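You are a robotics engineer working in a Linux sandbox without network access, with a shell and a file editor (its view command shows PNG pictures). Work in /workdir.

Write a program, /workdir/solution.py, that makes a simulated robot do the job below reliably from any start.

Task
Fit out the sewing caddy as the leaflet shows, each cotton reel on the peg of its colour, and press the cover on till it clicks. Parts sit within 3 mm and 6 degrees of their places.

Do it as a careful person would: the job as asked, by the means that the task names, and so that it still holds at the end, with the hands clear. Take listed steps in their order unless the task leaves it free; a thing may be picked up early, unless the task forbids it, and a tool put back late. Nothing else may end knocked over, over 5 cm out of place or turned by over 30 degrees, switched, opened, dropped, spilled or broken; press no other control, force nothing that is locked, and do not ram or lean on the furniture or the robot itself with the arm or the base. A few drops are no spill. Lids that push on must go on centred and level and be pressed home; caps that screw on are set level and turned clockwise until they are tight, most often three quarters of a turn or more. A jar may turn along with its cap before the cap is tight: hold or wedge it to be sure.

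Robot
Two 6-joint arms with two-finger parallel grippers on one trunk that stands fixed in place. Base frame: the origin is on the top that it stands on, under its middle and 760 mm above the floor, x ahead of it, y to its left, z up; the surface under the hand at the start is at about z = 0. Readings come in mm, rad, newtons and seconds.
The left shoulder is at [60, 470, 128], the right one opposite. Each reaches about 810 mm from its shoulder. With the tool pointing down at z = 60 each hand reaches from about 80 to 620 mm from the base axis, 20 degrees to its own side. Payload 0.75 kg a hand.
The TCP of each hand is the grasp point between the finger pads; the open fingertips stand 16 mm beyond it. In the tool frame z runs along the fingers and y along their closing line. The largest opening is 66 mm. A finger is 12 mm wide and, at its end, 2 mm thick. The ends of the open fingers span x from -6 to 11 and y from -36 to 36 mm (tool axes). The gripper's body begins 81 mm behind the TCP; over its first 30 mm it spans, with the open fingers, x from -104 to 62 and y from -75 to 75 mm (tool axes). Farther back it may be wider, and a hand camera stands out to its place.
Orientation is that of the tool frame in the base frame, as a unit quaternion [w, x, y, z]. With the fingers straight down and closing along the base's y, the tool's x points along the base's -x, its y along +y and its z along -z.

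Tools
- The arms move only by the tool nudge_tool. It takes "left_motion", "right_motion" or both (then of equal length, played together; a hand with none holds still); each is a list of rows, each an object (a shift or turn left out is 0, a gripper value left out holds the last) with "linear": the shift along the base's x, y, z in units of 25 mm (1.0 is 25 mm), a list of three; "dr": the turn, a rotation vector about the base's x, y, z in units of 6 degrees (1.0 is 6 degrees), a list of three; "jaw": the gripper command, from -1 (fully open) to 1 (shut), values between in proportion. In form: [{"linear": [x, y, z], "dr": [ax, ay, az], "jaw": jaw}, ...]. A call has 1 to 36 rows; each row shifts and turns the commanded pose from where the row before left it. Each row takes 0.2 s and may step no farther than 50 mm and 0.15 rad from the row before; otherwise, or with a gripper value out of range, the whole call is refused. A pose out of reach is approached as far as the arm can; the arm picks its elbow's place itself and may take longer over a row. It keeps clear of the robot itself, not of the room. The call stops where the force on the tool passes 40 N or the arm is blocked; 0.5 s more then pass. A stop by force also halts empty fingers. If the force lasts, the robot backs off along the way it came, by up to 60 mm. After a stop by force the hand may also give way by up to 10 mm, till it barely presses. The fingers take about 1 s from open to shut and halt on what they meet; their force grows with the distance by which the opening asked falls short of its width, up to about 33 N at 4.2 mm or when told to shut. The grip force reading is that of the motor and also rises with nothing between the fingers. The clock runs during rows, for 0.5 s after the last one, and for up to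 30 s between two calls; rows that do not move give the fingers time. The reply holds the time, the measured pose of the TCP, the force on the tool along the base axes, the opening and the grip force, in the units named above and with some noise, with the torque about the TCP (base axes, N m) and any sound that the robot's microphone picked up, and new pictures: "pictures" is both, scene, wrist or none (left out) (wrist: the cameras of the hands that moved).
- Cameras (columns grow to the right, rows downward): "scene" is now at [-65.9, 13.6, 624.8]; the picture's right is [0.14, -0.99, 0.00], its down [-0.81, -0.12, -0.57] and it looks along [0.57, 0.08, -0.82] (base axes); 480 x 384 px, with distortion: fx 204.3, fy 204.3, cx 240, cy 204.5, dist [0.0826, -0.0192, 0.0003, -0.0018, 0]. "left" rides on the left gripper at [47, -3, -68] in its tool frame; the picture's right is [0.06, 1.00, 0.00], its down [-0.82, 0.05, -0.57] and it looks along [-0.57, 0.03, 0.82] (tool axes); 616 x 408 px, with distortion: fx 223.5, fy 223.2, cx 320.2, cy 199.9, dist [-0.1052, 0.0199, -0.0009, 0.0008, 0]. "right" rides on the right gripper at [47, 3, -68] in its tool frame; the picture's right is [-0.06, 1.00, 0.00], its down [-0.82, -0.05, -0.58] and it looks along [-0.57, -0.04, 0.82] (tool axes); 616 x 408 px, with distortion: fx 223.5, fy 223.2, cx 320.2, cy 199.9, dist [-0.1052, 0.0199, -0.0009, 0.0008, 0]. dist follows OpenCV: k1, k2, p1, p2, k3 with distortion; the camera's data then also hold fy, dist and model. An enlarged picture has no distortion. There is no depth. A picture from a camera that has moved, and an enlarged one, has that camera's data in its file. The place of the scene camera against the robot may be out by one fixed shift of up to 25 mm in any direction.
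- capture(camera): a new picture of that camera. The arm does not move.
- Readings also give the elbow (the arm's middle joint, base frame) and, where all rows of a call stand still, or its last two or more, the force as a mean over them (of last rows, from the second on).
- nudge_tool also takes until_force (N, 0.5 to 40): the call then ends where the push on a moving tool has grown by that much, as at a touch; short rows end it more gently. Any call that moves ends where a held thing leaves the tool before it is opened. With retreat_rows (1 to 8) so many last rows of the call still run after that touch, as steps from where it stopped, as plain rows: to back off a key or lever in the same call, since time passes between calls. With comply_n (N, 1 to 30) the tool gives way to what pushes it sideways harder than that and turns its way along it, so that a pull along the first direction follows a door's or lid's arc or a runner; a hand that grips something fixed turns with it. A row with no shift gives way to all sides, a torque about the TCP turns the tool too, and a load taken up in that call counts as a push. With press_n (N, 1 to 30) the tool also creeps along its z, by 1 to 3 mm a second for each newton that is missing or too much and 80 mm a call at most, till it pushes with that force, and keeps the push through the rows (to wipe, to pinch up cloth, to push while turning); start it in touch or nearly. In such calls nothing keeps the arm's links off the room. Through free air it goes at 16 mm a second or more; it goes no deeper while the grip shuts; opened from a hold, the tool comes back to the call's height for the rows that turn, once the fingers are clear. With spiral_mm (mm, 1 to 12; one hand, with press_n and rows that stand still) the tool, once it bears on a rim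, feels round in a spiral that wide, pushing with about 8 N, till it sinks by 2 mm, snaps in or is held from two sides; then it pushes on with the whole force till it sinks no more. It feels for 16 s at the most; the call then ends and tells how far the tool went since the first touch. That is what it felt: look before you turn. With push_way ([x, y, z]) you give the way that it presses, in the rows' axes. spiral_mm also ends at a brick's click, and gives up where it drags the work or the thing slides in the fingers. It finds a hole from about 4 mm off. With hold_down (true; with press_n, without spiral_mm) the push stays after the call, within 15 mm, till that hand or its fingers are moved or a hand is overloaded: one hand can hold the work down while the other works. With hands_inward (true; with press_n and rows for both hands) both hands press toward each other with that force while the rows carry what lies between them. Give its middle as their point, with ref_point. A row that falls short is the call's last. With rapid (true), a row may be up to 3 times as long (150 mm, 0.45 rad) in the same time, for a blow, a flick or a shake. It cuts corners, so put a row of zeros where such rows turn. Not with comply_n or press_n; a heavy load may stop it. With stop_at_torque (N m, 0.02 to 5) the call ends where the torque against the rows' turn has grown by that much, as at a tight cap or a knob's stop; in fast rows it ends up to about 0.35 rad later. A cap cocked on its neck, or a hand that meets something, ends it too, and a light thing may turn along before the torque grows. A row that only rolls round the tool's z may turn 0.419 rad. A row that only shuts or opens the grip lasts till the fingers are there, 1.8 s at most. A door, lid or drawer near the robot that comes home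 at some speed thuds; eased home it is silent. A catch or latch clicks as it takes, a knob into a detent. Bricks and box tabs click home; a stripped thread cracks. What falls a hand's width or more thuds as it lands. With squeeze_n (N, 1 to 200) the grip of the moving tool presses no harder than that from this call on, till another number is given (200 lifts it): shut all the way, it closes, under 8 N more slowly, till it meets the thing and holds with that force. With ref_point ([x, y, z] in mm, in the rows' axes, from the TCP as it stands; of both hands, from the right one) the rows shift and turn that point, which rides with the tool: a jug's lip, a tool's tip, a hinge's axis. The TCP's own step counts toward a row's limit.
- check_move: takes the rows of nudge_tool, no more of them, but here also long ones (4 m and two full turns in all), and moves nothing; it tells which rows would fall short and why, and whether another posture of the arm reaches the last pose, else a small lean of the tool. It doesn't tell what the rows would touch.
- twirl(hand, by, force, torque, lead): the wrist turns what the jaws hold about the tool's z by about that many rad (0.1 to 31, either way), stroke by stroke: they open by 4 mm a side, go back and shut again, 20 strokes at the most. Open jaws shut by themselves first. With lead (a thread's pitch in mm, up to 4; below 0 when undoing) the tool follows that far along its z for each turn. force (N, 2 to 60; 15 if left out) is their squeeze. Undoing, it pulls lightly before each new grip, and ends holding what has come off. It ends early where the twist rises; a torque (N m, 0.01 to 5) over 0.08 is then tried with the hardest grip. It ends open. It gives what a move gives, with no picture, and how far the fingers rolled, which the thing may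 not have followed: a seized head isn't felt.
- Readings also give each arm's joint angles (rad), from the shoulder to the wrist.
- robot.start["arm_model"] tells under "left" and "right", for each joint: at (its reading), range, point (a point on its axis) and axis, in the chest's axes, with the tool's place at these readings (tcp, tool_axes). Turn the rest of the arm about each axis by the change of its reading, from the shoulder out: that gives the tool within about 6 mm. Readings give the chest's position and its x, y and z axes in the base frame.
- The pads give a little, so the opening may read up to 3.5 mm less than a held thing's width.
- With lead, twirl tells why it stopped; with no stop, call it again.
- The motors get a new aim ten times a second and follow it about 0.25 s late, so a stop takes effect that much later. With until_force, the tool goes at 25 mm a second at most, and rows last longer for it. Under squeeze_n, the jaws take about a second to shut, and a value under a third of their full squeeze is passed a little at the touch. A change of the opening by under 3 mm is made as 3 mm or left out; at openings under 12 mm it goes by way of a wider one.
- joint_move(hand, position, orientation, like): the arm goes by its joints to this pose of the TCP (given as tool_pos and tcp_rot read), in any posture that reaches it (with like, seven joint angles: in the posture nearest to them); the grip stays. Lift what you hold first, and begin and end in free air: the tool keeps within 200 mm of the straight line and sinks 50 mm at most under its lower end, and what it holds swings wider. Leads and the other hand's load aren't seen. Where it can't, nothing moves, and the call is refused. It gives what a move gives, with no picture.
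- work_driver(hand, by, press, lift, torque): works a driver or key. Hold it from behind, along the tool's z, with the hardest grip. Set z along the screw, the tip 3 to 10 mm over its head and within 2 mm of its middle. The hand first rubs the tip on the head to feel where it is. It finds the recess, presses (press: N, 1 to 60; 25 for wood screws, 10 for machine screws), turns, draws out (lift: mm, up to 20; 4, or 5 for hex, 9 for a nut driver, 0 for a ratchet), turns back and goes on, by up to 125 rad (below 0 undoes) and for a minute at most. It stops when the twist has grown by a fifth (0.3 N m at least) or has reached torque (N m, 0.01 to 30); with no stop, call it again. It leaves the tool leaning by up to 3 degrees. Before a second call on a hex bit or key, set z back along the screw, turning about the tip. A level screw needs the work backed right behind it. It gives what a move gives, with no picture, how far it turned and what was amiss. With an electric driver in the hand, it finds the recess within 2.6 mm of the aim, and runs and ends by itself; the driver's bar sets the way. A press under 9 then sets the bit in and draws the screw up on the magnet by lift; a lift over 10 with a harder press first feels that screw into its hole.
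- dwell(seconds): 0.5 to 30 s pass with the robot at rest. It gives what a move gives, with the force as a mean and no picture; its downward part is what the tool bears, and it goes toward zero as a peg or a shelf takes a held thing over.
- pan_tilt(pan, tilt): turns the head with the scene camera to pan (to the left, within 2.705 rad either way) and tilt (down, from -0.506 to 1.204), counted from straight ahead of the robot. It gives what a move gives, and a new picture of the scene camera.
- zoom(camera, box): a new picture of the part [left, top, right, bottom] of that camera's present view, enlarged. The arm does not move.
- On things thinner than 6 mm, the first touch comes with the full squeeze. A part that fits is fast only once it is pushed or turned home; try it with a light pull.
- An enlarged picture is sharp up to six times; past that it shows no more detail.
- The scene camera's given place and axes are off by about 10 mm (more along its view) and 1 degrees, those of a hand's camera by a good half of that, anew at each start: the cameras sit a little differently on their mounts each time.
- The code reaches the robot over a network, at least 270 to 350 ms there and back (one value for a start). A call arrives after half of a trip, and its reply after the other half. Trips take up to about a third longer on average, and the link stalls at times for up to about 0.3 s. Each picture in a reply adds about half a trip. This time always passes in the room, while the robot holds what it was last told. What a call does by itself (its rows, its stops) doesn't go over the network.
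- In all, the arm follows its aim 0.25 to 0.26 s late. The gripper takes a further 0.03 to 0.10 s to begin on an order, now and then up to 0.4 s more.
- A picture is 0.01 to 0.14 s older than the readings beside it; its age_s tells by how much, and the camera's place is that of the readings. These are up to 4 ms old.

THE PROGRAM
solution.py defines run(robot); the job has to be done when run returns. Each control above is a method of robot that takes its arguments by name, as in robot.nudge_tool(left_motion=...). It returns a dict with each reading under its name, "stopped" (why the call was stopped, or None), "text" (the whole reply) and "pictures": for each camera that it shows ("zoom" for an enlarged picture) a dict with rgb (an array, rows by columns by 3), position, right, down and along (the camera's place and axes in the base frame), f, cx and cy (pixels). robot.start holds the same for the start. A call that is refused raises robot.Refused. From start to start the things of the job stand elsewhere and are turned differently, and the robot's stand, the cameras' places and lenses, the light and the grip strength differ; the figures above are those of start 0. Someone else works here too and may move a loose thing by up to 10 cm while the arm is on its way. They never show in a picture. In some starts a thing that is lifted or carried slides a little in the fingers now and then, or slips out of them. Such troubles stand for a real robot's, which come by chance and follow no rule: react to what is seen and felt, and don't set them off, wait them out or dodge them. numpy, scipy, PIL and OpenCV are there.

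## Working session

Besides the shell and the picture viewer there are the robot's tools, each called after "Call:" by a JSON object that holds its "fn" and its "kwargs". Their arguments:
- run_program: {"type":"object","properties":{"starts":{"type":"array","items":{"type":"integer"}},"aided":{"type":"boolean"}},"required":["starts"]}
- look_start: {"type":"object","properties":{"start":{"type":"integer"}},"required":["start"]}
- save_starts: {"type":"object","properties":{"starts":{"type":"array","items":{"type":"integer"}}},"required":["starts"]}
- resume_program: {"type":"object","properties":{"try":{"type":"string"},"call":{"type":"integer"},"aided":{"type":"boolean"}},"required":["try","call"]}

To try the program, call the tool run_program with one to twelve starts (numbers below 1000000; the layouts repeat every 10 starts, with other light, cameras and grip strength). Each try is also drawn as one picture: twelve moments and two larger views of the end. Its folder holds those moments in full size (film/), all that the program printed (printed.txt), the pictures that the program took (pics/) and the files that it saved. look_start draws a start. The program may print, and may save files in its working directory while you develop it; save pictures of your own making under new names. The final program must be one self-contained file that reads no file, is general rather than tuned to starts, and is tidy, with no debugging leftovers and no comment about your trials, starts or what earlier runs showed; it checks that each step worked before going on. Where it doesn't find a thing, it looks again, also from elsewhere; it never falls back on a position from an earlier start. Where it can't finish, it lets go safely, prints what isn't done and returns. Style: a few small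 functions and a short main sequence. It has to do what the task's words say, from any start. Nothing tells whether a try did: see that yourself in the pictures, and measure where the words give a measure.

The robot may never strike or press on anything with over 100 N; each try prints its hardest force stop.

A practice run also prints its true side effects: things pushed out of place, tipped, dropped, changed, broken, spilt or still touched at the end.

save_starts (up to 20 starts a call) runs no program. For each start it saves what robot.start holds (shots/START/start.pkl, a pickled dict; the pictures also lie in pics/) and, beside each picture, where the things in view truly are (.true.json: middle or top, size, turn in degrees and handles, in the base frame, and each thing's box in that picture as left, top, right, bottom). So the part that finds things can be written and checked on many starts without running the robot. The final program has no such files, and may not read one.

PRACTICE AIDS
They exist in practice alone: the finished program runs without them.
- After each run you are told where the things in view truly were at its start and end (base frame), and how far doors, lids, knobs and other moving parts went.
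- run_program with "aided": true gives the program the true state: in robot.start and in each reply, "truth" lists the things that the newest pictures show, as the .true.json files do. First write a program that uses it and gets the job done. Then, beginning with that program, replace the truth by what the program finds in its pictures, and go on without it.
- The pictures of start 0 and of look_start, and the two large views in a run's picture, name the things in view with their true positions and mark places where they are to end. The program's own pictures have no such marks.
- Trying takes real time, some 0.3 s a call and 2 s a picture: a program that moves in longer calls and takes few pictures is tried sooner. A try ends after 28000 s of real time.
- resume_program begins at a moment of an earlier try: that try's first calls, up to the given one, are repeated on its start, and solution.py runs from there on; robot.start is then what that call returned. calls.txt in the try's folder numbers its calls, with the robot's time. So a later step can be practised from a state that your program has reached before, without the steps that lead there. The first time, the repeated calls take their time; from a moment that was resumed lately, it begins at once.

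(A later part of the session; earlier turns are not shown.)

```bash
cd /workdir; cat src/40_arm.py src/50_setup.py src/55_plan.py
```

```text
# ---------------------------------------------------------------- the arms

JOINTS = [0, 1, 3, 4, 5, 6]
UPPER_ARM, FOREARM, HAND = np.array([59.55, 0, 300]), 300, 199.75
SAG = np.array([0, 39, 34, 100, 75, 0]) * 1e-6      # rad by which a joint gives, per mm of lever
FRICTION = np.array([4.5, 10.3, 8, .6, .5, 3]) * 1e-3 # rad by which a joint trails its command
LEARNING = np.array([0, .3, .3, 1, 1, 0])           # share of a joint's miss that is made up for
WIDEST = 66

# Sections of a finger from its tip back: z, then x from and to, then y beyond half the opening.
FINGER = ((15.6, -1.4, 8.5, 0, 2), (-10, -10.7, 13.7, 2.6, 13.2), (-25, -16.2, 16.7, 4.1, 19.8),
          (-50, -25.3, 21.8, 6.7, 30.7))


def jaw(opening):
    return max(1 - 2 * float(opening) / WIDEST, -1)


def fingers(opening):
    faces = []
    for side in (1, -1):
        rings = [[(x, side * (opening / 2 + y), z)
                  for x, y in ((x0, y0), (x1, y0), (x1, y1), (x0, y1))[::side]]
                 for z, x0, x1, y0, y1 in FINGER]
        faces += loft(rings, 'dark none none')
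    return Shape(faces, 1.5)


def camera_of(picture):
    axes = np.array([picture['right'], picture['down'], picture['along']]).T
    return pose(picture['position'], Rotation.from_matrix(axes).as_rotvec())


def box_round(wide, points, least=60):
    """The box of a wide view that holds the points, as far as they are in view."""
    pixels = np.clip(wide.project(points), 0, wide.size)
    low, high = pixels.min(axis=0), pixels.max(axis=0)
    half = wide.size / 2 * min(max(*((high - low) / wide.size), least / wide.size[1]), 1)
    middle = np.clip((low + high) / 2, half, wide.size - half)
    return [int(v) for v in np.r_[middle - half, middle + half]]


def enlarge(robot, head, points):
    picture = robot.zoom(camera='scene', box=box_round(head, points))['pictures']['zoom']
    return Shot(picture, head.camera, head.gains)


def mosaic(robot, head, points):
    """A sharp picture of all the points in the head's view, pieced together from enlarged ones."""
    pixels, tile = np.clip(head.project(points), 0, head.size), head.size // 6
    low, high = pixels.min(axis=0), pixels.max(axis=0)
    low, high = np.minimum(low, head.size - tile), np.maximum(high - tile, 0)
    counts = np.ceil(abs(high - low) / (.85 * tile)).astype(int) + 1
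    pictures = [robot.zoom(camera='scene', box=[int(v) for v in np.r_[corner, corner + tile]])['pictures']['zoom']
                for corner in itertools.product(*map(np.linspace, low, high, counts))]
    f = min(5.5 * head.f[0], 1200)
    scales = np.array([[f / p['f']] for p in pictures])
    corners = -scales * [(p['cx'], p['cy']) for p in pictures]
    origin = corners.min(axis=0)
    size = tuple(((corners + scales * head.size).max(axis=0) - origin).astype(int))
    ramps = [np.minimum(np.arange(1, n + 1), np.arange(n, 0, -1)) for n in head.size[::-1]]
    weight, total = np.float32(np.minimum.outer(*ramps))[..., None], 1e-6
    for picture, scale, corner in zip(pictures, scales, corners):
        warp = np.c_[scale * np.eye(2), corner - origin + (scale - 1) / 2]
        total = total + cv2.warpAffine(np.dstack([picture['rgb'] * weight, weight]), warp, size)
    whole = {'rgb': total[..., :3] / total[..., 3:], 'f': f, 'cx': -origin[0], 'cy': -origin[1]}
    return Shot(whole, head.camera, head.gains)


class Arm:
    """One arm, with the errors of its base, its joints and its camera's mount as far as known."""

    def __init__(self, robot, side, base):
        self.robot, self.side, self.base = robot, side, base
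        model = robot.start['arm_model'][side]
        self.root = np.add(robot.start['chest position'], model['point'][1])
        self.limits = np.array(model['range'])[JOINTS]
        self.error = np.zeros(15)
        self.cov = np.diag(np.r_[20, 20, 4, np.array([2, .6, .8, 3.5, 2, 2]) * DEG,
                                 6, 4, 12, np.full(3, .6 * DEG)] ** 2)
        self.note(robot.start)
        self.lens = robot.start['pictures'][side]
        self.mount = inverse(self.reading) @ camera_of(self.lens)
        self.command, self.bias, self.gains = None, np.zeros(6), np.ones(3)

    def chain(self, q):
        """Tool poses in the robot's own frame for rows of joint angles."""
        q = np.atleast_2d(q)
        upper = Rotation.from_euler('ZY', np.c_[-q[:, 0], q[:, 1]])
        fore = upper * Rotation.from_rotvec(q[:, 2:3] * Y)
        tool = fore * Rotation.from_euler('ZYZ', q[:, 3:] * [-1, 1, -1])
        return poses(self.root + upper.apply(UPPER_ARM) + fore.apply(FOREARM * Z)
                     + tool.apply(HAND * Z), tool)

    def unchain(self, T):
        """The joint angles for tool poses in the robot's own frame; out of reach, it stretches."""
        T = np.reshape(T, (-1, 4, 4))
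        x, y, z = (T[:, :3, 3] - HAND * T[:, :3, 2] - self.root).T
        upper, far = np.linalg.norm(UPPER_ARM), np.sqrt(x * x + y * y + z * z)
        heading, slope = np.arctan2(y, x), np.arctan2(np.hypot(x, y), z)
        up, down = (np.arccos(np.clip((a * a + far * far - b * b) / (2 * a * far), -1, 1))
                    for a, b in ((upper, FOREARM), (FOREARM, upper)))
        shoulder = slope - up - np.arctan2(UPPER_ARM[0], UPPER_ARM[2])
        fore = Rotation.from_euler('ZY', np.c_[heading, slope + down])
        wrist = (fore.inv() * Rotation.from_matrix(T[:, :3, :3])).as_euler('ZYZ')
        return np.c_[-heading, shoulder, slope + down - shoulder, wrist * [-1, 1, -1]]

    def joints(self, goals):
        return self.unchain(inverse(pose(self.error[:3]) @ self.base) @ goals) - self.error[3:9]

    def frames(self, error):
        """Where the tool and its camera are, given these errors."""
        tool = pose(error[:3]) @ self.base @ self.chain(self.q + error[3:9])[0]
        return tool, tool @ moved(self.mount, error[9:])

    @property
    def tool(self):
        return self.frames(self.error)[0]

    @property
    def shoulder(self):
        return apply(self.base, self.root) + self.error[:3]

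    def bearing(self, point):
        return np.arctan2(*(point - self.shoulder)[1::-1])

    def note(self, reply):
        w, *xyz = reply[f'{self.side}_tcp_rot']
        self.reading = pose(reply[f'{self.side}_tool_pos'], Rotation.from_quat([*xyz, w]).as_rotvec())
        self.q = self.unchain(self.reading)[0]
        self.opening, self.reply = reply[f'{self.side}_gripper_width'], reply

    def send(self, rows, **options):
        self.note(self.robot.nudge_tool(**{f'{self.side}_motion': rows}, **options))
        return self.reply['stopped']

    def sagging(self, q):
        """The commands at which the joints rest at angles q."""
        def height(angles):
            return (self.chain(angles) @ [0, 0, -110, 1])[:, 2]
        levers = np.stack([height(q + d) - height(q) for d in 1e-3 * np.eye(6)], axis=1) * 1e3
        return q + SAG * levers + self.bias

    def anchor(self):
        """Sets the commanded pose anew, so that it is known; to be done in free air."""
        self.command = self.chain(self.sagging(self.q[None]))[0]
        x, y, z, w = Rotation.from_matrix(self.command[:3, :3]).as_quat().tolist()
        self.note(self.robot.joint_move(hand=self.side, position=self.command[:3, 3].tolist(),
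                                        orientation=[w, x, y, z]))

    def route(self, goals, pace):
        """Joint angles row by row: along straight lines, or by the joints where the tool turns far."""
        here, path, t = self.tool, [self.q], np.linspace(0, 1, 41)[:, None]
        for goal in goals:
            step = gap(here, goal)
            if np.linalg.norm(step[3:]) < .2:
                fine = self.joints(np.array([moved(here, step * k) for k in t]))
            else:
                T = self.chain(path[-1] + t * (self.joints(goal) - path[-1]))
                T[:, 2, 3] = np.maximum(T[:, 2, 3], np.linspace(T[0, 2, 3], T[-1, 2, 3], len(T)))
                fine = self.unchain(T)
            T = self.chain(fine)
            shifts = np.linalg.norm(np.diff(T[:, :3, 3], axis=0), axis=1)
            turns = np.linalg.norm(np.diff(T[:, :3, :3], axis=0), axis=(1, 2)) / np.sqrt(2)
            cost = np.r_[0, np.cumsum(np.maximum(shifts / pace, turns / .11) + 1e-6)]
            marks = np.linspace(0, cost[-1], int(cost[-1]) + 2)[1:]
            path += list(np.transpose([np.interp(marks, cost, angles) for angles in fine.T]))
            here = goal

    def follow(self, path, opening=None, free=True, **options):
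        """Follows rows of joint angles, leading each joint by its sag and friction; tells of a stop."""
        leads = list(itertools.accumulate(np.diff(path, axis=0), initial=np.zeros(6),
                                          func=lambda lead, step: np.clip(lead + step / .001, -1, 1)))
        leads = np.array(leads[1:] + [leads[-1]] * 2 + [leads[-1] * [0, 0, 0, 1, 1, 1]])
        rows = []
        for T in self.chain(self.sagging(np.r_[path[1:], [path[-1]] * 3]) + leads * FRICTION):
            step, self.command = gap(self.command, T), T
            parts = int(max(np.linalg.norm(step[:3]) / 49, np.linalg.norm(step[3:]) / .149)) + 1
            rows += [{'linear': (step[:3] / 25 / parts).tolist(),
                      'dr': (step[3:] / (6 * DEG) / parts).tolist()}] * parts
        if opening is not None:
            rows[0] = {**rows[0], 'jaw': jaw(opening)}
        for start in range(0, len(rows), 36):
            if self.send(rows[start:start + 36], **options):
                self.command = self.chain(self.sagging(self.q[None]))[0]
                return self.reply['stopped']
        if free:
            self.bias = np.clip(self.bias + (path[-1] - self.q) * LEARNING, -.03, .03)
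        return None

    def go(self, *goals, pace=32, **options):
        return self.follow(self.route(goals, pace), **options)

    def ease(self, point, target, **options):
        """Brings a point of the tool a short way to a target by the wrist, which has little friction.

        The shoulder helps where the height has to change.
        """
        def state(angles):
            T = self.frames(self.error + np.r_[0, 0, 0, angles - self.q, np.zeros(6)])[0]
            return np.r_[apply(T, point), 100 * gap(tool, T)[5]]

        tool, q = self.tool, self.q.copy()
        sinks = abs(target[2] - apply(tool, point)[2]) > 1.5
        joints, rows = [1, 3, 4, 5][1 - sinks:], [2, 0, 1, 3][1 - sinks:]
        for _ in range(2):
            J = np.array([state(q + d) - state(q) for d in 1e-4 * np.eye(6)[joints]]).T[rows] * 1e4
            q[joints] += np.linalg.solve(J.T @ J + 100 * np.eye(len(rows)), J.T @ (np.r_[target, 0] - state(q))[rows])
        return self.follow(np.linspace(self.q, q, 2 + sinks), **options)

    def settle(self, goal, point):
        """Brings a point of the tool right over its place in the goal."""
        for attempt in range(6):
            miss = apply(goal, point) - apply(self.tool, point)
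            if attempt < 2 and np.linalg.norm(miss) > 3:
                self.go(goal, pace=8)
            elif np.linalg.norm(miss[:2]) > .3 or abs(miss[2]) > 1.5:
                self.ease(point, apply(goal, point))
            else:
                break

    def grip(self, opening, **options):
        self.send([{'jaw': jaw(opening)}], **options)

    def view(self, picture, things=()):
        """A picture of the hand's camera, in which the fingers and these things may hide others."""
        tool, camera = self.frames(self.error)
        shot = Shot(picture, camera, self.gains)
        shot.blockers = [(fingers(self.opening), tool), *things]
        return shot

    def look(self, things=(), points=None):
        """Takes a picture, wide or enlarged on some points."""
        if points is None:
            self.note(self.robot.capture(camera=self.side))
        else:
            self.note(self.robot.zoom(camera=self.side, box=box_round(self.view(self.lens), points, 80)))
        return self.view(self.reply['pictures'][self.side if points is None else 'zoom'], things)

    def calibrate(self, shot, shape, carried=False):
        """Updates the errors from a picture of the caddy or of the fingers; tells if they were seen."""
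        def seen(error):
            tool, camera = self.frames(error)
            return shot.camera @ inverse(camera) @ (tool if carried else np.eye(4))

        def slope(error):
            return np.array([gap(seen(error), seen(error + d)) for d in 1e-4 * np.eye(15)]).T * 1e4

        if not carried:
            self.cov[:3, :3] += .3 ** 2 * np.eye(3)
        J, error = slope(self.error), self.error
        cov = J @ self.cov @ J.T + spread(.6, .6, .6, .15, .15, .15)
        rough = np.trace(cov[:3, :3]) > 9
        found = (search if rough else fit)(*(shot if rough else [shot],), shape, seen(error), cov)
        if found.share < .4 or found.count < 40:
            return False
        noise = inverse(found.info / 3 + inverse(100 * cov)) + spread(.15, .15, .15, .07, .07, .07)
        for _ in range(3):
            J = slope(error)
            gain = self.cov @ J.T @ inverse(J @ self.cov @ J.T + noise)
            error = self.error + gain @ (gap(seen(error), found.pose) + J @ (error - self.error))
        self.error, self.cov = error, self.cov - gain @ J @ self.cov
        return True


# ---------------------------------------------------------------- getting ready

class Unfinished(Exception):
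    """A step that could not be done."""


def around(T, *half):
    """The corners of a box about a pose."""
    return apply(T, np.array(list(itertools.product((-1, 1), repeat=3))) * half)


def park(arm):
    """Takes the arm up and out to its own side, clear of the work and of the head's view."""
    heading = arm.bearing(apply(arm.base, arm.root * [1, 1.2, 1] + 300 * X))
    rest = aim(apply(pose(arm.shoulder, heading * Z), [270, 0, 170]), heading, 0)
    arm.go(raised(arm.tool, max(230 - arm.tool[2, 3], 0)), rest)


def find_tray(robot):
    """The head's wide view, and the tray's pose as the head sees it from the robot's frame."""
    for pan, tilt in ((.2, 1), (-.2, .9), (.6, .9)):
        picture = robot.pan_tilt(pan=pan, tilt=tilt)['pictures']['scene']
        wide = Shot(picture, camera_of(picture))
        mask = cv2.morphologyEx(np.uint8(likeness(wide.rgb, NAMES.index('tray')) > .5),
                                cv2.MORPH_OPEN, np.ones((3, 3)))
        outlines = cv2.findContours(mask, cv2.RETR_EXTERNAL, cv2.CHAIN_APPROX_SIMPLE)[0]
        for outline in sorted(outlines, key=cv2.contourArea, reverse=True)[:3]:
            middle, size, angle = cv2.minAreaRect(np.float32(wide.on_level(outline[:, 0], 25)[:, :2]))
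            angle = (angle + 90 * (size[0] > size[1]) + 90) % 180 - 90
            guesses = [pose((*middle, 0), (angle + turn) * DEG * Z) for turn in (0, 180)]
            shot = enlarge(robot, wide, around(guesses[0], 120, 160, 30))
            found = max((search(shot, TRAY, T, spread(8, 8, 15, 1, 1, 2)) for T in guesses),
                        key=lambda found: found.count)
            if found.share > .45:
                return wide, found.pose
    raise Unfinished('the tray was not found')


def viewpoint(point, heading, lean, distance):
    """The tool pose whose fingers point at a point from this far."""
    return aim(point, heading, lean) @ pose(-distance * Z)


def calibrate(arm):
    """Shows the hand's camera its own fingers, and the caddy from several sides."""
    inward, bearing = -np.sign(arm.root[1]), arm.bearing(np.zeros(3))
    views = ((0, 10, 170), (50, 15, 140), (-50, 25, 150), (10, 35, 170), (-90, 0, 140), (0, 0, 200))
    fingers_seen = views_taken = 0
    for turn, lean, distance in views:
        arm.go(viewpoint((0, -30 * inward, 20), bearing + inward * turn * DEG, lean * DEG, distance))
        if fingers_seen < 2:
            shot = arm.look(points=around(arm.tool, 20, 55, 20))
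            shot.blockers = []
            fingers_seen += arm.calibrate(shot, fingers(arm.opening), carried=True)
        shot = arm.look()
        if arm.calibrate(shot, TRAY):
            arm.gains, views_taken = white_balance(shot), views_taken + 1
        if views_taken == 4 and fingers_seen:
            return
    raise Unfinished(f'the {arm.side} arm could not be calibrated')


def get_ready(robot):
    """Parks the arms, finds the caddy and takes it as the frame; gives arms and head's view."""
    arms = [Arm(robot, side, np.eye(4)) for side in ('left', 'right')]
    for arm in arms:
        arm.anchor()
        park(arm)
    head, tray = find_tray(robot)
    head.camera = inverse(tray) @ head.camera
    head.gains = white_balance(head)
    for arm in arms:
        arm.base = inverse(pose(tray[:3, 3] * [1, 1, 0], np.arctan2(tray[1, 0], tray[0, 0]) * Z))
        calibrate(arm)
        park(arm)
    return arms, head


# ---------------------------------------------------------------- planning grasps

Plan = namedtuple('Plan', 'cost arm grasp start seat')
PINCH = np.array([3.5, 0, 13])   # the point of the tool that grips
CLEAR = 85                       # what is carried passes at this height
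GRID = np.mgrid[-460:480, -620:640].transpose(1, 2, 0)
MARGINS = ((8, .3), (5, 1), (3, 3), (1, np.inf))  # mm round the hand, and the cost of lacking them
# Boxes of the hand behind its fingers: x from and to, half the width in y, z from and to.
HAND_BOXES = ((-34, 14, 80, -110, -76), (34, 66, 16, -113, -81), (-109, -54, 28, -150, -104),
              (-39, 39, 39, -230, -101), (-34, 24, 45, -80, -52))


def hand_points(opening):
    """Points on the surface of the hand."""
    z = np.r_[15.6:-10:-2.5, -10:-52:-5]
    x0, x1, y0, y1 = (np.interp(-z, *np.array(FINGER)[:, [0, k]].T * [[-1], [1]]) for k in range(1, 5))
    points = [np.c_[x0 + t * (x1 - x0), side * (opening / 2 + y), z]
              for t in np.linspace(0, 1, 5) for side in (1, -1) for y in (y0, y1)]
    for x0, x1, y, z0, z1 in HAND_BOXES:
        box = np.stack(np.meshgrid(*(np.linspace(a, b, (b - a) // 11 + 2)
                                     for a, b in ((x0, x1), (-y, y), (z0, z1)))), axis=-1)
        points.append(box[(box == box.min(axis=(0, 1, 2))).any(axis=-1) | (box == box.max(axis=(0, 1, 2))).any(axis=-1)])
    return np.concatenate(points)


def ground(arms, shot, explained):
    """Heights of the board, the leaflet's stand, the robot, and whatever hides the desk behind."""
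    x, y = GRID[..., 0], GRID[..., 1]
    heights = np.maximum(floor_under(GRID), 2.04 * (x - 254) * (y > -275) * (y < 150))
    bodies = [((215, 245), 11, 24), ((215, 305), 11, 24), (arms[0].base[:2, 3], 60, 700)]
    for arm in arms:
        bodies += [(arm.shoulder[:2], 110, 25), (arm.shoulder[:2], 75, 200)]
    for middle, radius, top in bodies:
        heights = np.maximum(heights, top * (np.linalg.norm(GRID - middle, axis=-1) < radius))
    behind = (x > 255) & (y >= 150)
    tint = shot.rgb / (shot.rgb.sum(axis=2, keepdims=True) + 1)
    cells = np.c_[GRID[behind], 0 * x[behind]]
    pixels = shot.project(cells)
    desk = np.median(tint[shot.index(pixels[shot.within(pixels) & (cells[:, 0] < 300)])], axis=0)
    bare = cv2.medianBlur(np.uint8(np.linalg.norm(tint - desk, axis=2) < .07) | explained, 9)
    hidden = True
    for z in range(0, 240, 8):
        pixels = shot.project(cells + z * Z)
        hidden &= ~shot.within(pixels) | (bare[shot.index(pixels)] == 0)
        heights[behind] += hidden * np.where(shot.within(pixels), 4, 12)
    return heights


def relief(heights, things):
    """The height map with these things on it, widened by each of the margins."""
    tops = np.zeros(heights.shape, np.float32)
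    quads = np.concatenate([apply(T, shape.quads) for shape, T in things])
    for quad in quads[np.argsort(quads[..., 2].max(axis=1))]:
        cv2.fillConvexPoly(tops, np.int32(8 * (quad[:, :2] - GRID[0, 0])[:, ::-1]), quad[:, 2].max(), shift=3)
    return [cv2.dilate(np.float32(np.maximum(tops, heights)) + r / 4,
                       cv2.getStructuringElement(cv2.MORPH_ELLIPSE, (2 * r + 1,) * 2)) for r, _ in MARGINS]


def backed_off(tool):
    """Tool poses drawn back along the fingers till these pass over everything."""
    out = tool.copy()
    out[..., :3, 3] += tool[..., :3, 2] * (CLEAR + 12 - tool[..., 2:3, 3]) / np.minimum(tool[..., 2:3, 2], -.3)
    return out


def strain(arm, tools, opening, maps, lift):
    """The cost of working in each tool pose, from the reach, the joints and the room for the hand."""
    cost = np.where(abs(tools[:, 2, 1]) < .3, 10 * tools[:, 2, 1] ** 2, np.inf)
    for T in (tools, raised(tools, lift), backed_off(tools)):
        q = arm.joints(T)
        reach = np.linalg.norm(T[:, :3, 3] - HAND * T[:, :3, 2] - arm.shoulder, axis=1)
        able = ((q > arm.limits[:, 0] + .15) & (q < arm.limits[:, 1] - .15)).all(axis=1)
        able &= (reach < 597) & (q[:, 4] > .3) & (abs(q[:, 3]) < 2) & (T[:, 2, 2] < -.45)
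        cost += np.where(able, (np.maximum(reach - 540, 0) / 70) ** 2 + q ** 2 @ [0, 0, 0, .05, 0, .02], np.inf)
    able = np.isfinite(cost)
    points = hand_points(opening) @ tools[able, :3, :3].transpose(0, 2, 1) + tools[able, None, :3, 3]
    cells = np.clip(np.round(points[..., :2] - GRID[0, 0]), 0, np.array(GRID.shape[:2]) - 1).astype(int)
    for heights, (_, penalty) in zip(maps, MARGINS):
        cost[able] += np.where((heights[cells[..., 0], cells[..., 1]] > points[..., 2]).any(axis=1), penalty, 0)
    return cost


def level(kind, T):
    """The same pose of a round part, spun so that its y axis is level."""
    return T @ pose(turn=np.arctan2(T[2, 1], T[2, 0]) * Z) if kind.round and T[2, 2] < .999 else T


def plan(arms, kind, start, seat, maps):
    """The best way for an arm to take a part from one pose to another in a single grasp."""
    starts = np.array([level(kind, start @ end) @ turn for end in kind.ends for turn in kind.turns])
    seats, plans = seat @ kind.turns, []
    for lean, shallow in itertools.product(range(-45, 56, 5), (0, 2.5)):
        grasp = aim(kind.grip, kind.heading, lean * DEG) @ pose(-PINCH - shallow * Z)
        for arm in arms:
            pick, put = (strain(arm, T @ grasp, min(kind.width + room, WIDEST), maps, CLEAR + kind.half[2] - T[0, 2, 3])
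                         for T, room in ((starts, 12), (seats, 5)))
            cost = pick.min() + put.min() + ((lean - 15) / 35) ** 2 + shallow
            plans.append(Plan(cost, arm, grasp, starts[pick.argmin()], seats[put.argmin()]))
    return min(plans, key=first)
```

```bash
cd /workdir; cat t21.py t15.py hooks.py tools.py vis.py mont.py solution.py; ls v runs shots
```

```text
from t15 import *
import warnings; warnings.simplefilter('ignore')
class R: pass
def arms_for(k):
    r=R(); r.start=pickle.load(open(f'shots/{k}/start.pkl','rb')); x,y={1:(262,15),3:(262,15),2:(262,65)}.get(k,(312,15))
    return [Arm(r,s,pose((-x,-y,0))) for s in ('left','right')]
def scene(k):
    try: return pickle.load(open(f'v/scene{k}.pkl','rb'))
    except FileNotFoundError: pass
    sh=L[k]; sh.gains=np.ones(3); sh.rgb*=np.float32(white_balance(sh)); F,ex=recognise(sh,[s.kind for s in LEAFLET],[(TRAY,np.eye(4))])
    out=[(kind.name,T) for kind,T,m in F],ground(arms_for(k),sh,ex); pickle.dump(out,open(f'v/scene{k}.pkl','wb')); return out
BY={s.kind.name:s.kind for s in LEAFLET}
def describe(p):
    def hl(T): return '%4.0f/%3.0f'%(np.degrees(np.arctan2(-T[0,1],T[1,1])),np.degrees(np.arcsin(-T[2,0])))
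    return '%s%.1f %s>%s'%(p.arm.side[0],p.cost,hl(p.start@p.grasp),hl(p.seat@p.grasp))
if __name__=='__main__':
  for k in map(int,sys.argv[1:]):
    F,H=scene(k); arms=arms_for(k); loose=[(BY[n],T) for n,T in F]; seated=[(TRAY,np.eye(4))]; s=''; t0=time.time()
    cv2.imwrite(f'v/h{k}.png',cv2.applyColorMap(np.uint8(np.clip(relief(H,seated+[(a.shape,T) for a,T in loose])[-1]*2,0,255))[::-1,::-1],cv2.COLORMAP_JET))
    for st in LEAFLET:
        i=[a for a,_ in loose].index(st.kind); _,T=loose.pop(i)
        p=plan(arms,st.kind,T,st.seat,relief(H,seated+[(a.shape,T) for a,T in loose])); seated.append((st.kind.shape,st.seat)); s+=' |'+st.kind.name[:4]+' '+describe(p).replace(' ','')
    print(k,'%.0fs'%(time.time()-t0),s)
from tools import *
L=pickle.load(open('v/mos.pkl','rb'))
KINDS=[*REELS.values(),WHEEL,CUSHION,TAPE,PENCIL,NEEDLES,THIMBLE,BOBBIN]
def truth(k):
    th=json.load(open(glob.glob(f'shots/{k}/**/*scene*.true.json',recursive=True)[0]))['things']; O=np.array(th[0]['centre'])*[1,1,0]-[145.8,0,0]
    return [(t['name'].replace('cotton ','').replace('white ','').replace('brass ',''),np.array(t['centre'])-O,t['tilt']) for t in th]
def crop(sh,kind,T,r=40,sc=3):
    u=sh.project(T[:3,3]); s=Shot({'rgb':np.zeros((2,2,3)),'f':1,'cx':0,'cy':0},sh.camera); a=np.maximum(np.round(u).astype(int)-r,0)
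    s.rgb=sh.rgb[a[1]:a[1]+2*r,a[0]:a[0]+2*r]; s.size=np.array(s.rgb.shape[1::-1]); s.f=sh.f; s.middle=sh.middle-a; s.dist=sh.dist
    return overlay(s,[(kind.shape,T)],sc)
if __name__=='__main__':
    k=int(sys.argv[1]); sh=L[k]; a=[];b=[]
    for kind in (REELS['red'],REELS['orange'],REELS['blue'],WHEEL,TAPE,CUSHION):
        p=[p for n,p,t in truth(k) if n==kind.name][0]
        a.append(crop(sh,kind,pose(p),50)); b.append(crop(sh,kind,detect(sh,kind)[0][1],50))
    mont(a+b,'v/a.png',6,1)
import core, pickle, numpy as np
from core import *
np.set_printoptions(precision=2,suppress=True,linewidth=190)
U=np.array([1,1,1,DEG,DEG,DEG]); MOVES=[]
_go=Arm.go
def go(self,*goals,**k):
    q0=self.q; path=self.route(goals,k.get('pace',32)); r=_go(self,*goals,**k)
    MOVES.append(dict(side=self.side,q0=q0,path=path,q=self.q,cmd=self.unchain(self.command)[0],stop=r,force=self.reply[self.side+'_force'],opening=self.opening)); return r
Arm.go=go
import pickle, time, sys, glob, json
from core import *
from vis import bright, grid
from mont import mont
np.set_printoptions(precision=2,suppress=True,linewidth=190)
def cam_of(p):
    T=np.eye(4); u,_,vt=np.linalg.svd(np.array([p['right'],p['down'],p['along']]).T); T[:3,:3]=u@vt; T[:3,3]=p['position']; return T
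def overlay(shot,things,sc=1,crop=None):
    im=cv2.resize(bright(shot.rgb),None,fx=sc,fy=sc,interpolation=cv2.INTER_CUBIC)
    for shape,T in things:
        e=shot.edges(shape,T)
        if not len(e[0]): continue
        o,ok,_=shot.offsets(e,T,2)
        for q,k in zip(shot.project(apply(T,e[0])),ok&(abs(o)<1)):
            cv2.circle(im,tuple(np.round(((q+.5)*sc-.5)*8).astype(int)),7,(0,255,0) if k else (0,0,255),-1,cv2.LINE_AA,3)
    if crop is not None:
        a=np.array(crop)*sc; im=im[int(max(a[1],0)):int(a[3]),int(max(a[0],0)):int(a[2])]
    return im
def tune(build,P,K,groups,reaches=(5,4,3,2,2),free=(0,1,2,3,4,5),prior=0.3,verbose=True):
    """groups: list of [shots, T]; refines shape parameters K and the poses"""
    for reach in reaches:
        S=build(P); Sk=[]
        for k in K:
            for e in (1e-2,-1e-2):
                s=build({**P,k:P[k]+e})
                if len(s.point)==len(S.point): break
            Sk.append((s.point-S.point)/e if len(s.point)==len(S.point) else 0*S.point)
        key={p.tobytes()+t.tobytes():i for i,(p,t) in enumerate(zip(S.point,S.tangent))}
        data=[]
        for shots,T in groups:
            J=[];r=[]
            for sh in shots:
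                e=sh.edges(S,T)
                if not len(e[0]): continue
                o,ok,out=sh.offsets(e,T,reach); ix=np.array([key[p.tobytes()+t.tobytes()] for p,t in zip(e[0],e[1])])[ok]
                p=apply(T,e[0][ok]); sl=np.stack([((sh.project(p+.01*a)-sh.project(p))*out[ok]).sum(1)*100 for a in (X,Y,Z)],1)
                J.append(np.c_[np.array([((d[ix]@T[:3,:3].T)*sl).sum(1) for d in Sk]).T.reshape(len(ix),len(K)),sl,np.cross(p-T[:3,3],sl)]); r.append(o[ok])
            data.append((np.vstack(J),np.concatenate(r)))
        nk=len(K); dk=np.zeros(nk); dp=np.zeros((len(groups),6)); reg=np.diag([(1e-2 if i<3 else 1) if i in free else 1e12 for i in range(6)])
        for sc in np.array([1,.5,.35,.35])*reach:
            H=np.eye(nk)*prior; b=np.zeros(nk); keep=[]; al=[]
            for (J,r),d in zip(data,dp):
                e=r-J@np.r_[dk,d]; w=1/(1+(e/sc)**2)**2; A=J.T@(J*w[:,None]); c=J.T@(w*r); Ci=np.linalg.inv(A[nk:,nk:]+reg)
                H+=A[:nk,:nk]-A[:nk,nk:]@Ci@A[nk:,:nk]; b+=c[:nk]-A[:nk,nk:]@Ci@c[nk:]; keep.append((Ci,A[nk:,:nk],c[nk:])); al+=list(abs(e))
            dk=np.linalg.solve(H,b); dp=np.array([Ci@(c-B@dk) for Ci,B,c in keep])
        for k,d in zip(K,dk): P[k]+=d
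        for g,d in zip(groups,dp): g[1]=moved(g[1],d)
        if verbose: print(reach,len(al),'%.3f'%np.median(al),end='; ',flush=True)
    print('\n',{k:round(float(P[k]),2) for k in K})
import numpy as np, cv2, pickle
from mont import mont
def bright(rgb,g=0.7):
    f=rgb/255.; f=f/max(np.percentile(f,99),0.2)
    return np.ascontiguousarray((np.clip(f,0,1)**g*255).astype(np.uint8)[...,::-1])
def grid(im,st=50):
    for x in range(0,im.shape[1],st): cv2.line(im,(x,0),(x,6),(0,255,255),1); cv2.putText(im,str(x),(x+1,15),0,0.33,(0,255,255),1)
    for y in range(st,im.shape[0],st): cv2.line(im,(0,y),(6,y),(0,255,255),1); cv2.putText(im,str(y),(7,y+4),0,0.33,(0,255,255),1)
    return im
import sys,cv2,numpy as np
def mont(files,out,cols=2,s=1.0):
    ims=[cv2.imread(f) if isinstance(f,str) else f for f in files]
    ims=[cv2.resize(i,None,fx=s,fy=s,interpolation=cv2.INTER_CUBIC if s>=1 else cv2.INTER_AREA) for i in ims]
    h=max(i.shape[0] for i in ims); w=max(i.shape[1] for i in ims)
    rows=(len(ims)+cols-1)//cols
    M=np.zeros((rows*h,cols*w,3),np.uint8)
    for k,i in enumerate(ims):
        M[k//cols*h:k//cols*h+i.shape[0],k%cols*w:k%cols*w+i.shape[1]]=i
    cv2.imwrite(out,M)
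if __name__=='__main__':
    mont(sys.argv[4:],sys.argv[1],int(sys.argv[2]),float(sys.argv[3]))
import sys; sys.path.insert(0,'/workdir')
from hooks import *
def run(robot):
    arms = [Arm(robot, side, np.eye(4)) for side in ('left', 'right')]
    for arm in arms:
        arm.anchor()
        park(arm)
    head, tray = find_tray(robot)
    head.camera = inverse(tray) @ head.camera
    pts=np.array([(x,y,z) for x in np.linspace(*WORK_AREA[:,0],5) for y in np.linspace(*WORK_AREA[:,1],5) for z in (0,60)])
    m=mosaic(robot,head,pts)
    print(m.size)
    cv2.imwrite('mosaic.png',m.rgb[...,::-1].astype(np.uint8))
    pickle.dump((head,m),open('m.pkl','wb'))
runs:
002_start1
003_start0
004_start1
004_start2
004_start3
004_start4
004_start5
004_start6
004_start7
004_start8
004_start9
005_start0
006_start0
007_start0
008_start0
008_start15
009_start0
010_start0
011_start14
011_start3
012_start3
013_start20
013_start21
013_start22
013_start24
013_start25
013_start26
013_start27
013_start28
013_start29

shots:
0
1
2
3
4
5
6
7
8
9

v:
a.png
armdata.pkl
b.png
ba1.pkl
ba3.pkl
ba4.pkl
d0.png
d5.png
h0.png
h1.png
h2.png
h3.png
h4.png
h5.png
h6.png
h7.png
h8.png
h9.png
l1.png
l3.png
layouts.pkl
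mos.pkl
mounts.pkl
q_008_start0_left.pkl
q_008_start0_right.pkl
q_008_start15_left.pkl
q_008_start15_right.pkl
scene0.pkl
scene1.pkl
scene2.pkl
scene3.pkl
scene4.pkl
scene5.pkl
scene6.pkl
scene7.pkl
scene8.pkl
scene9.pkl
```

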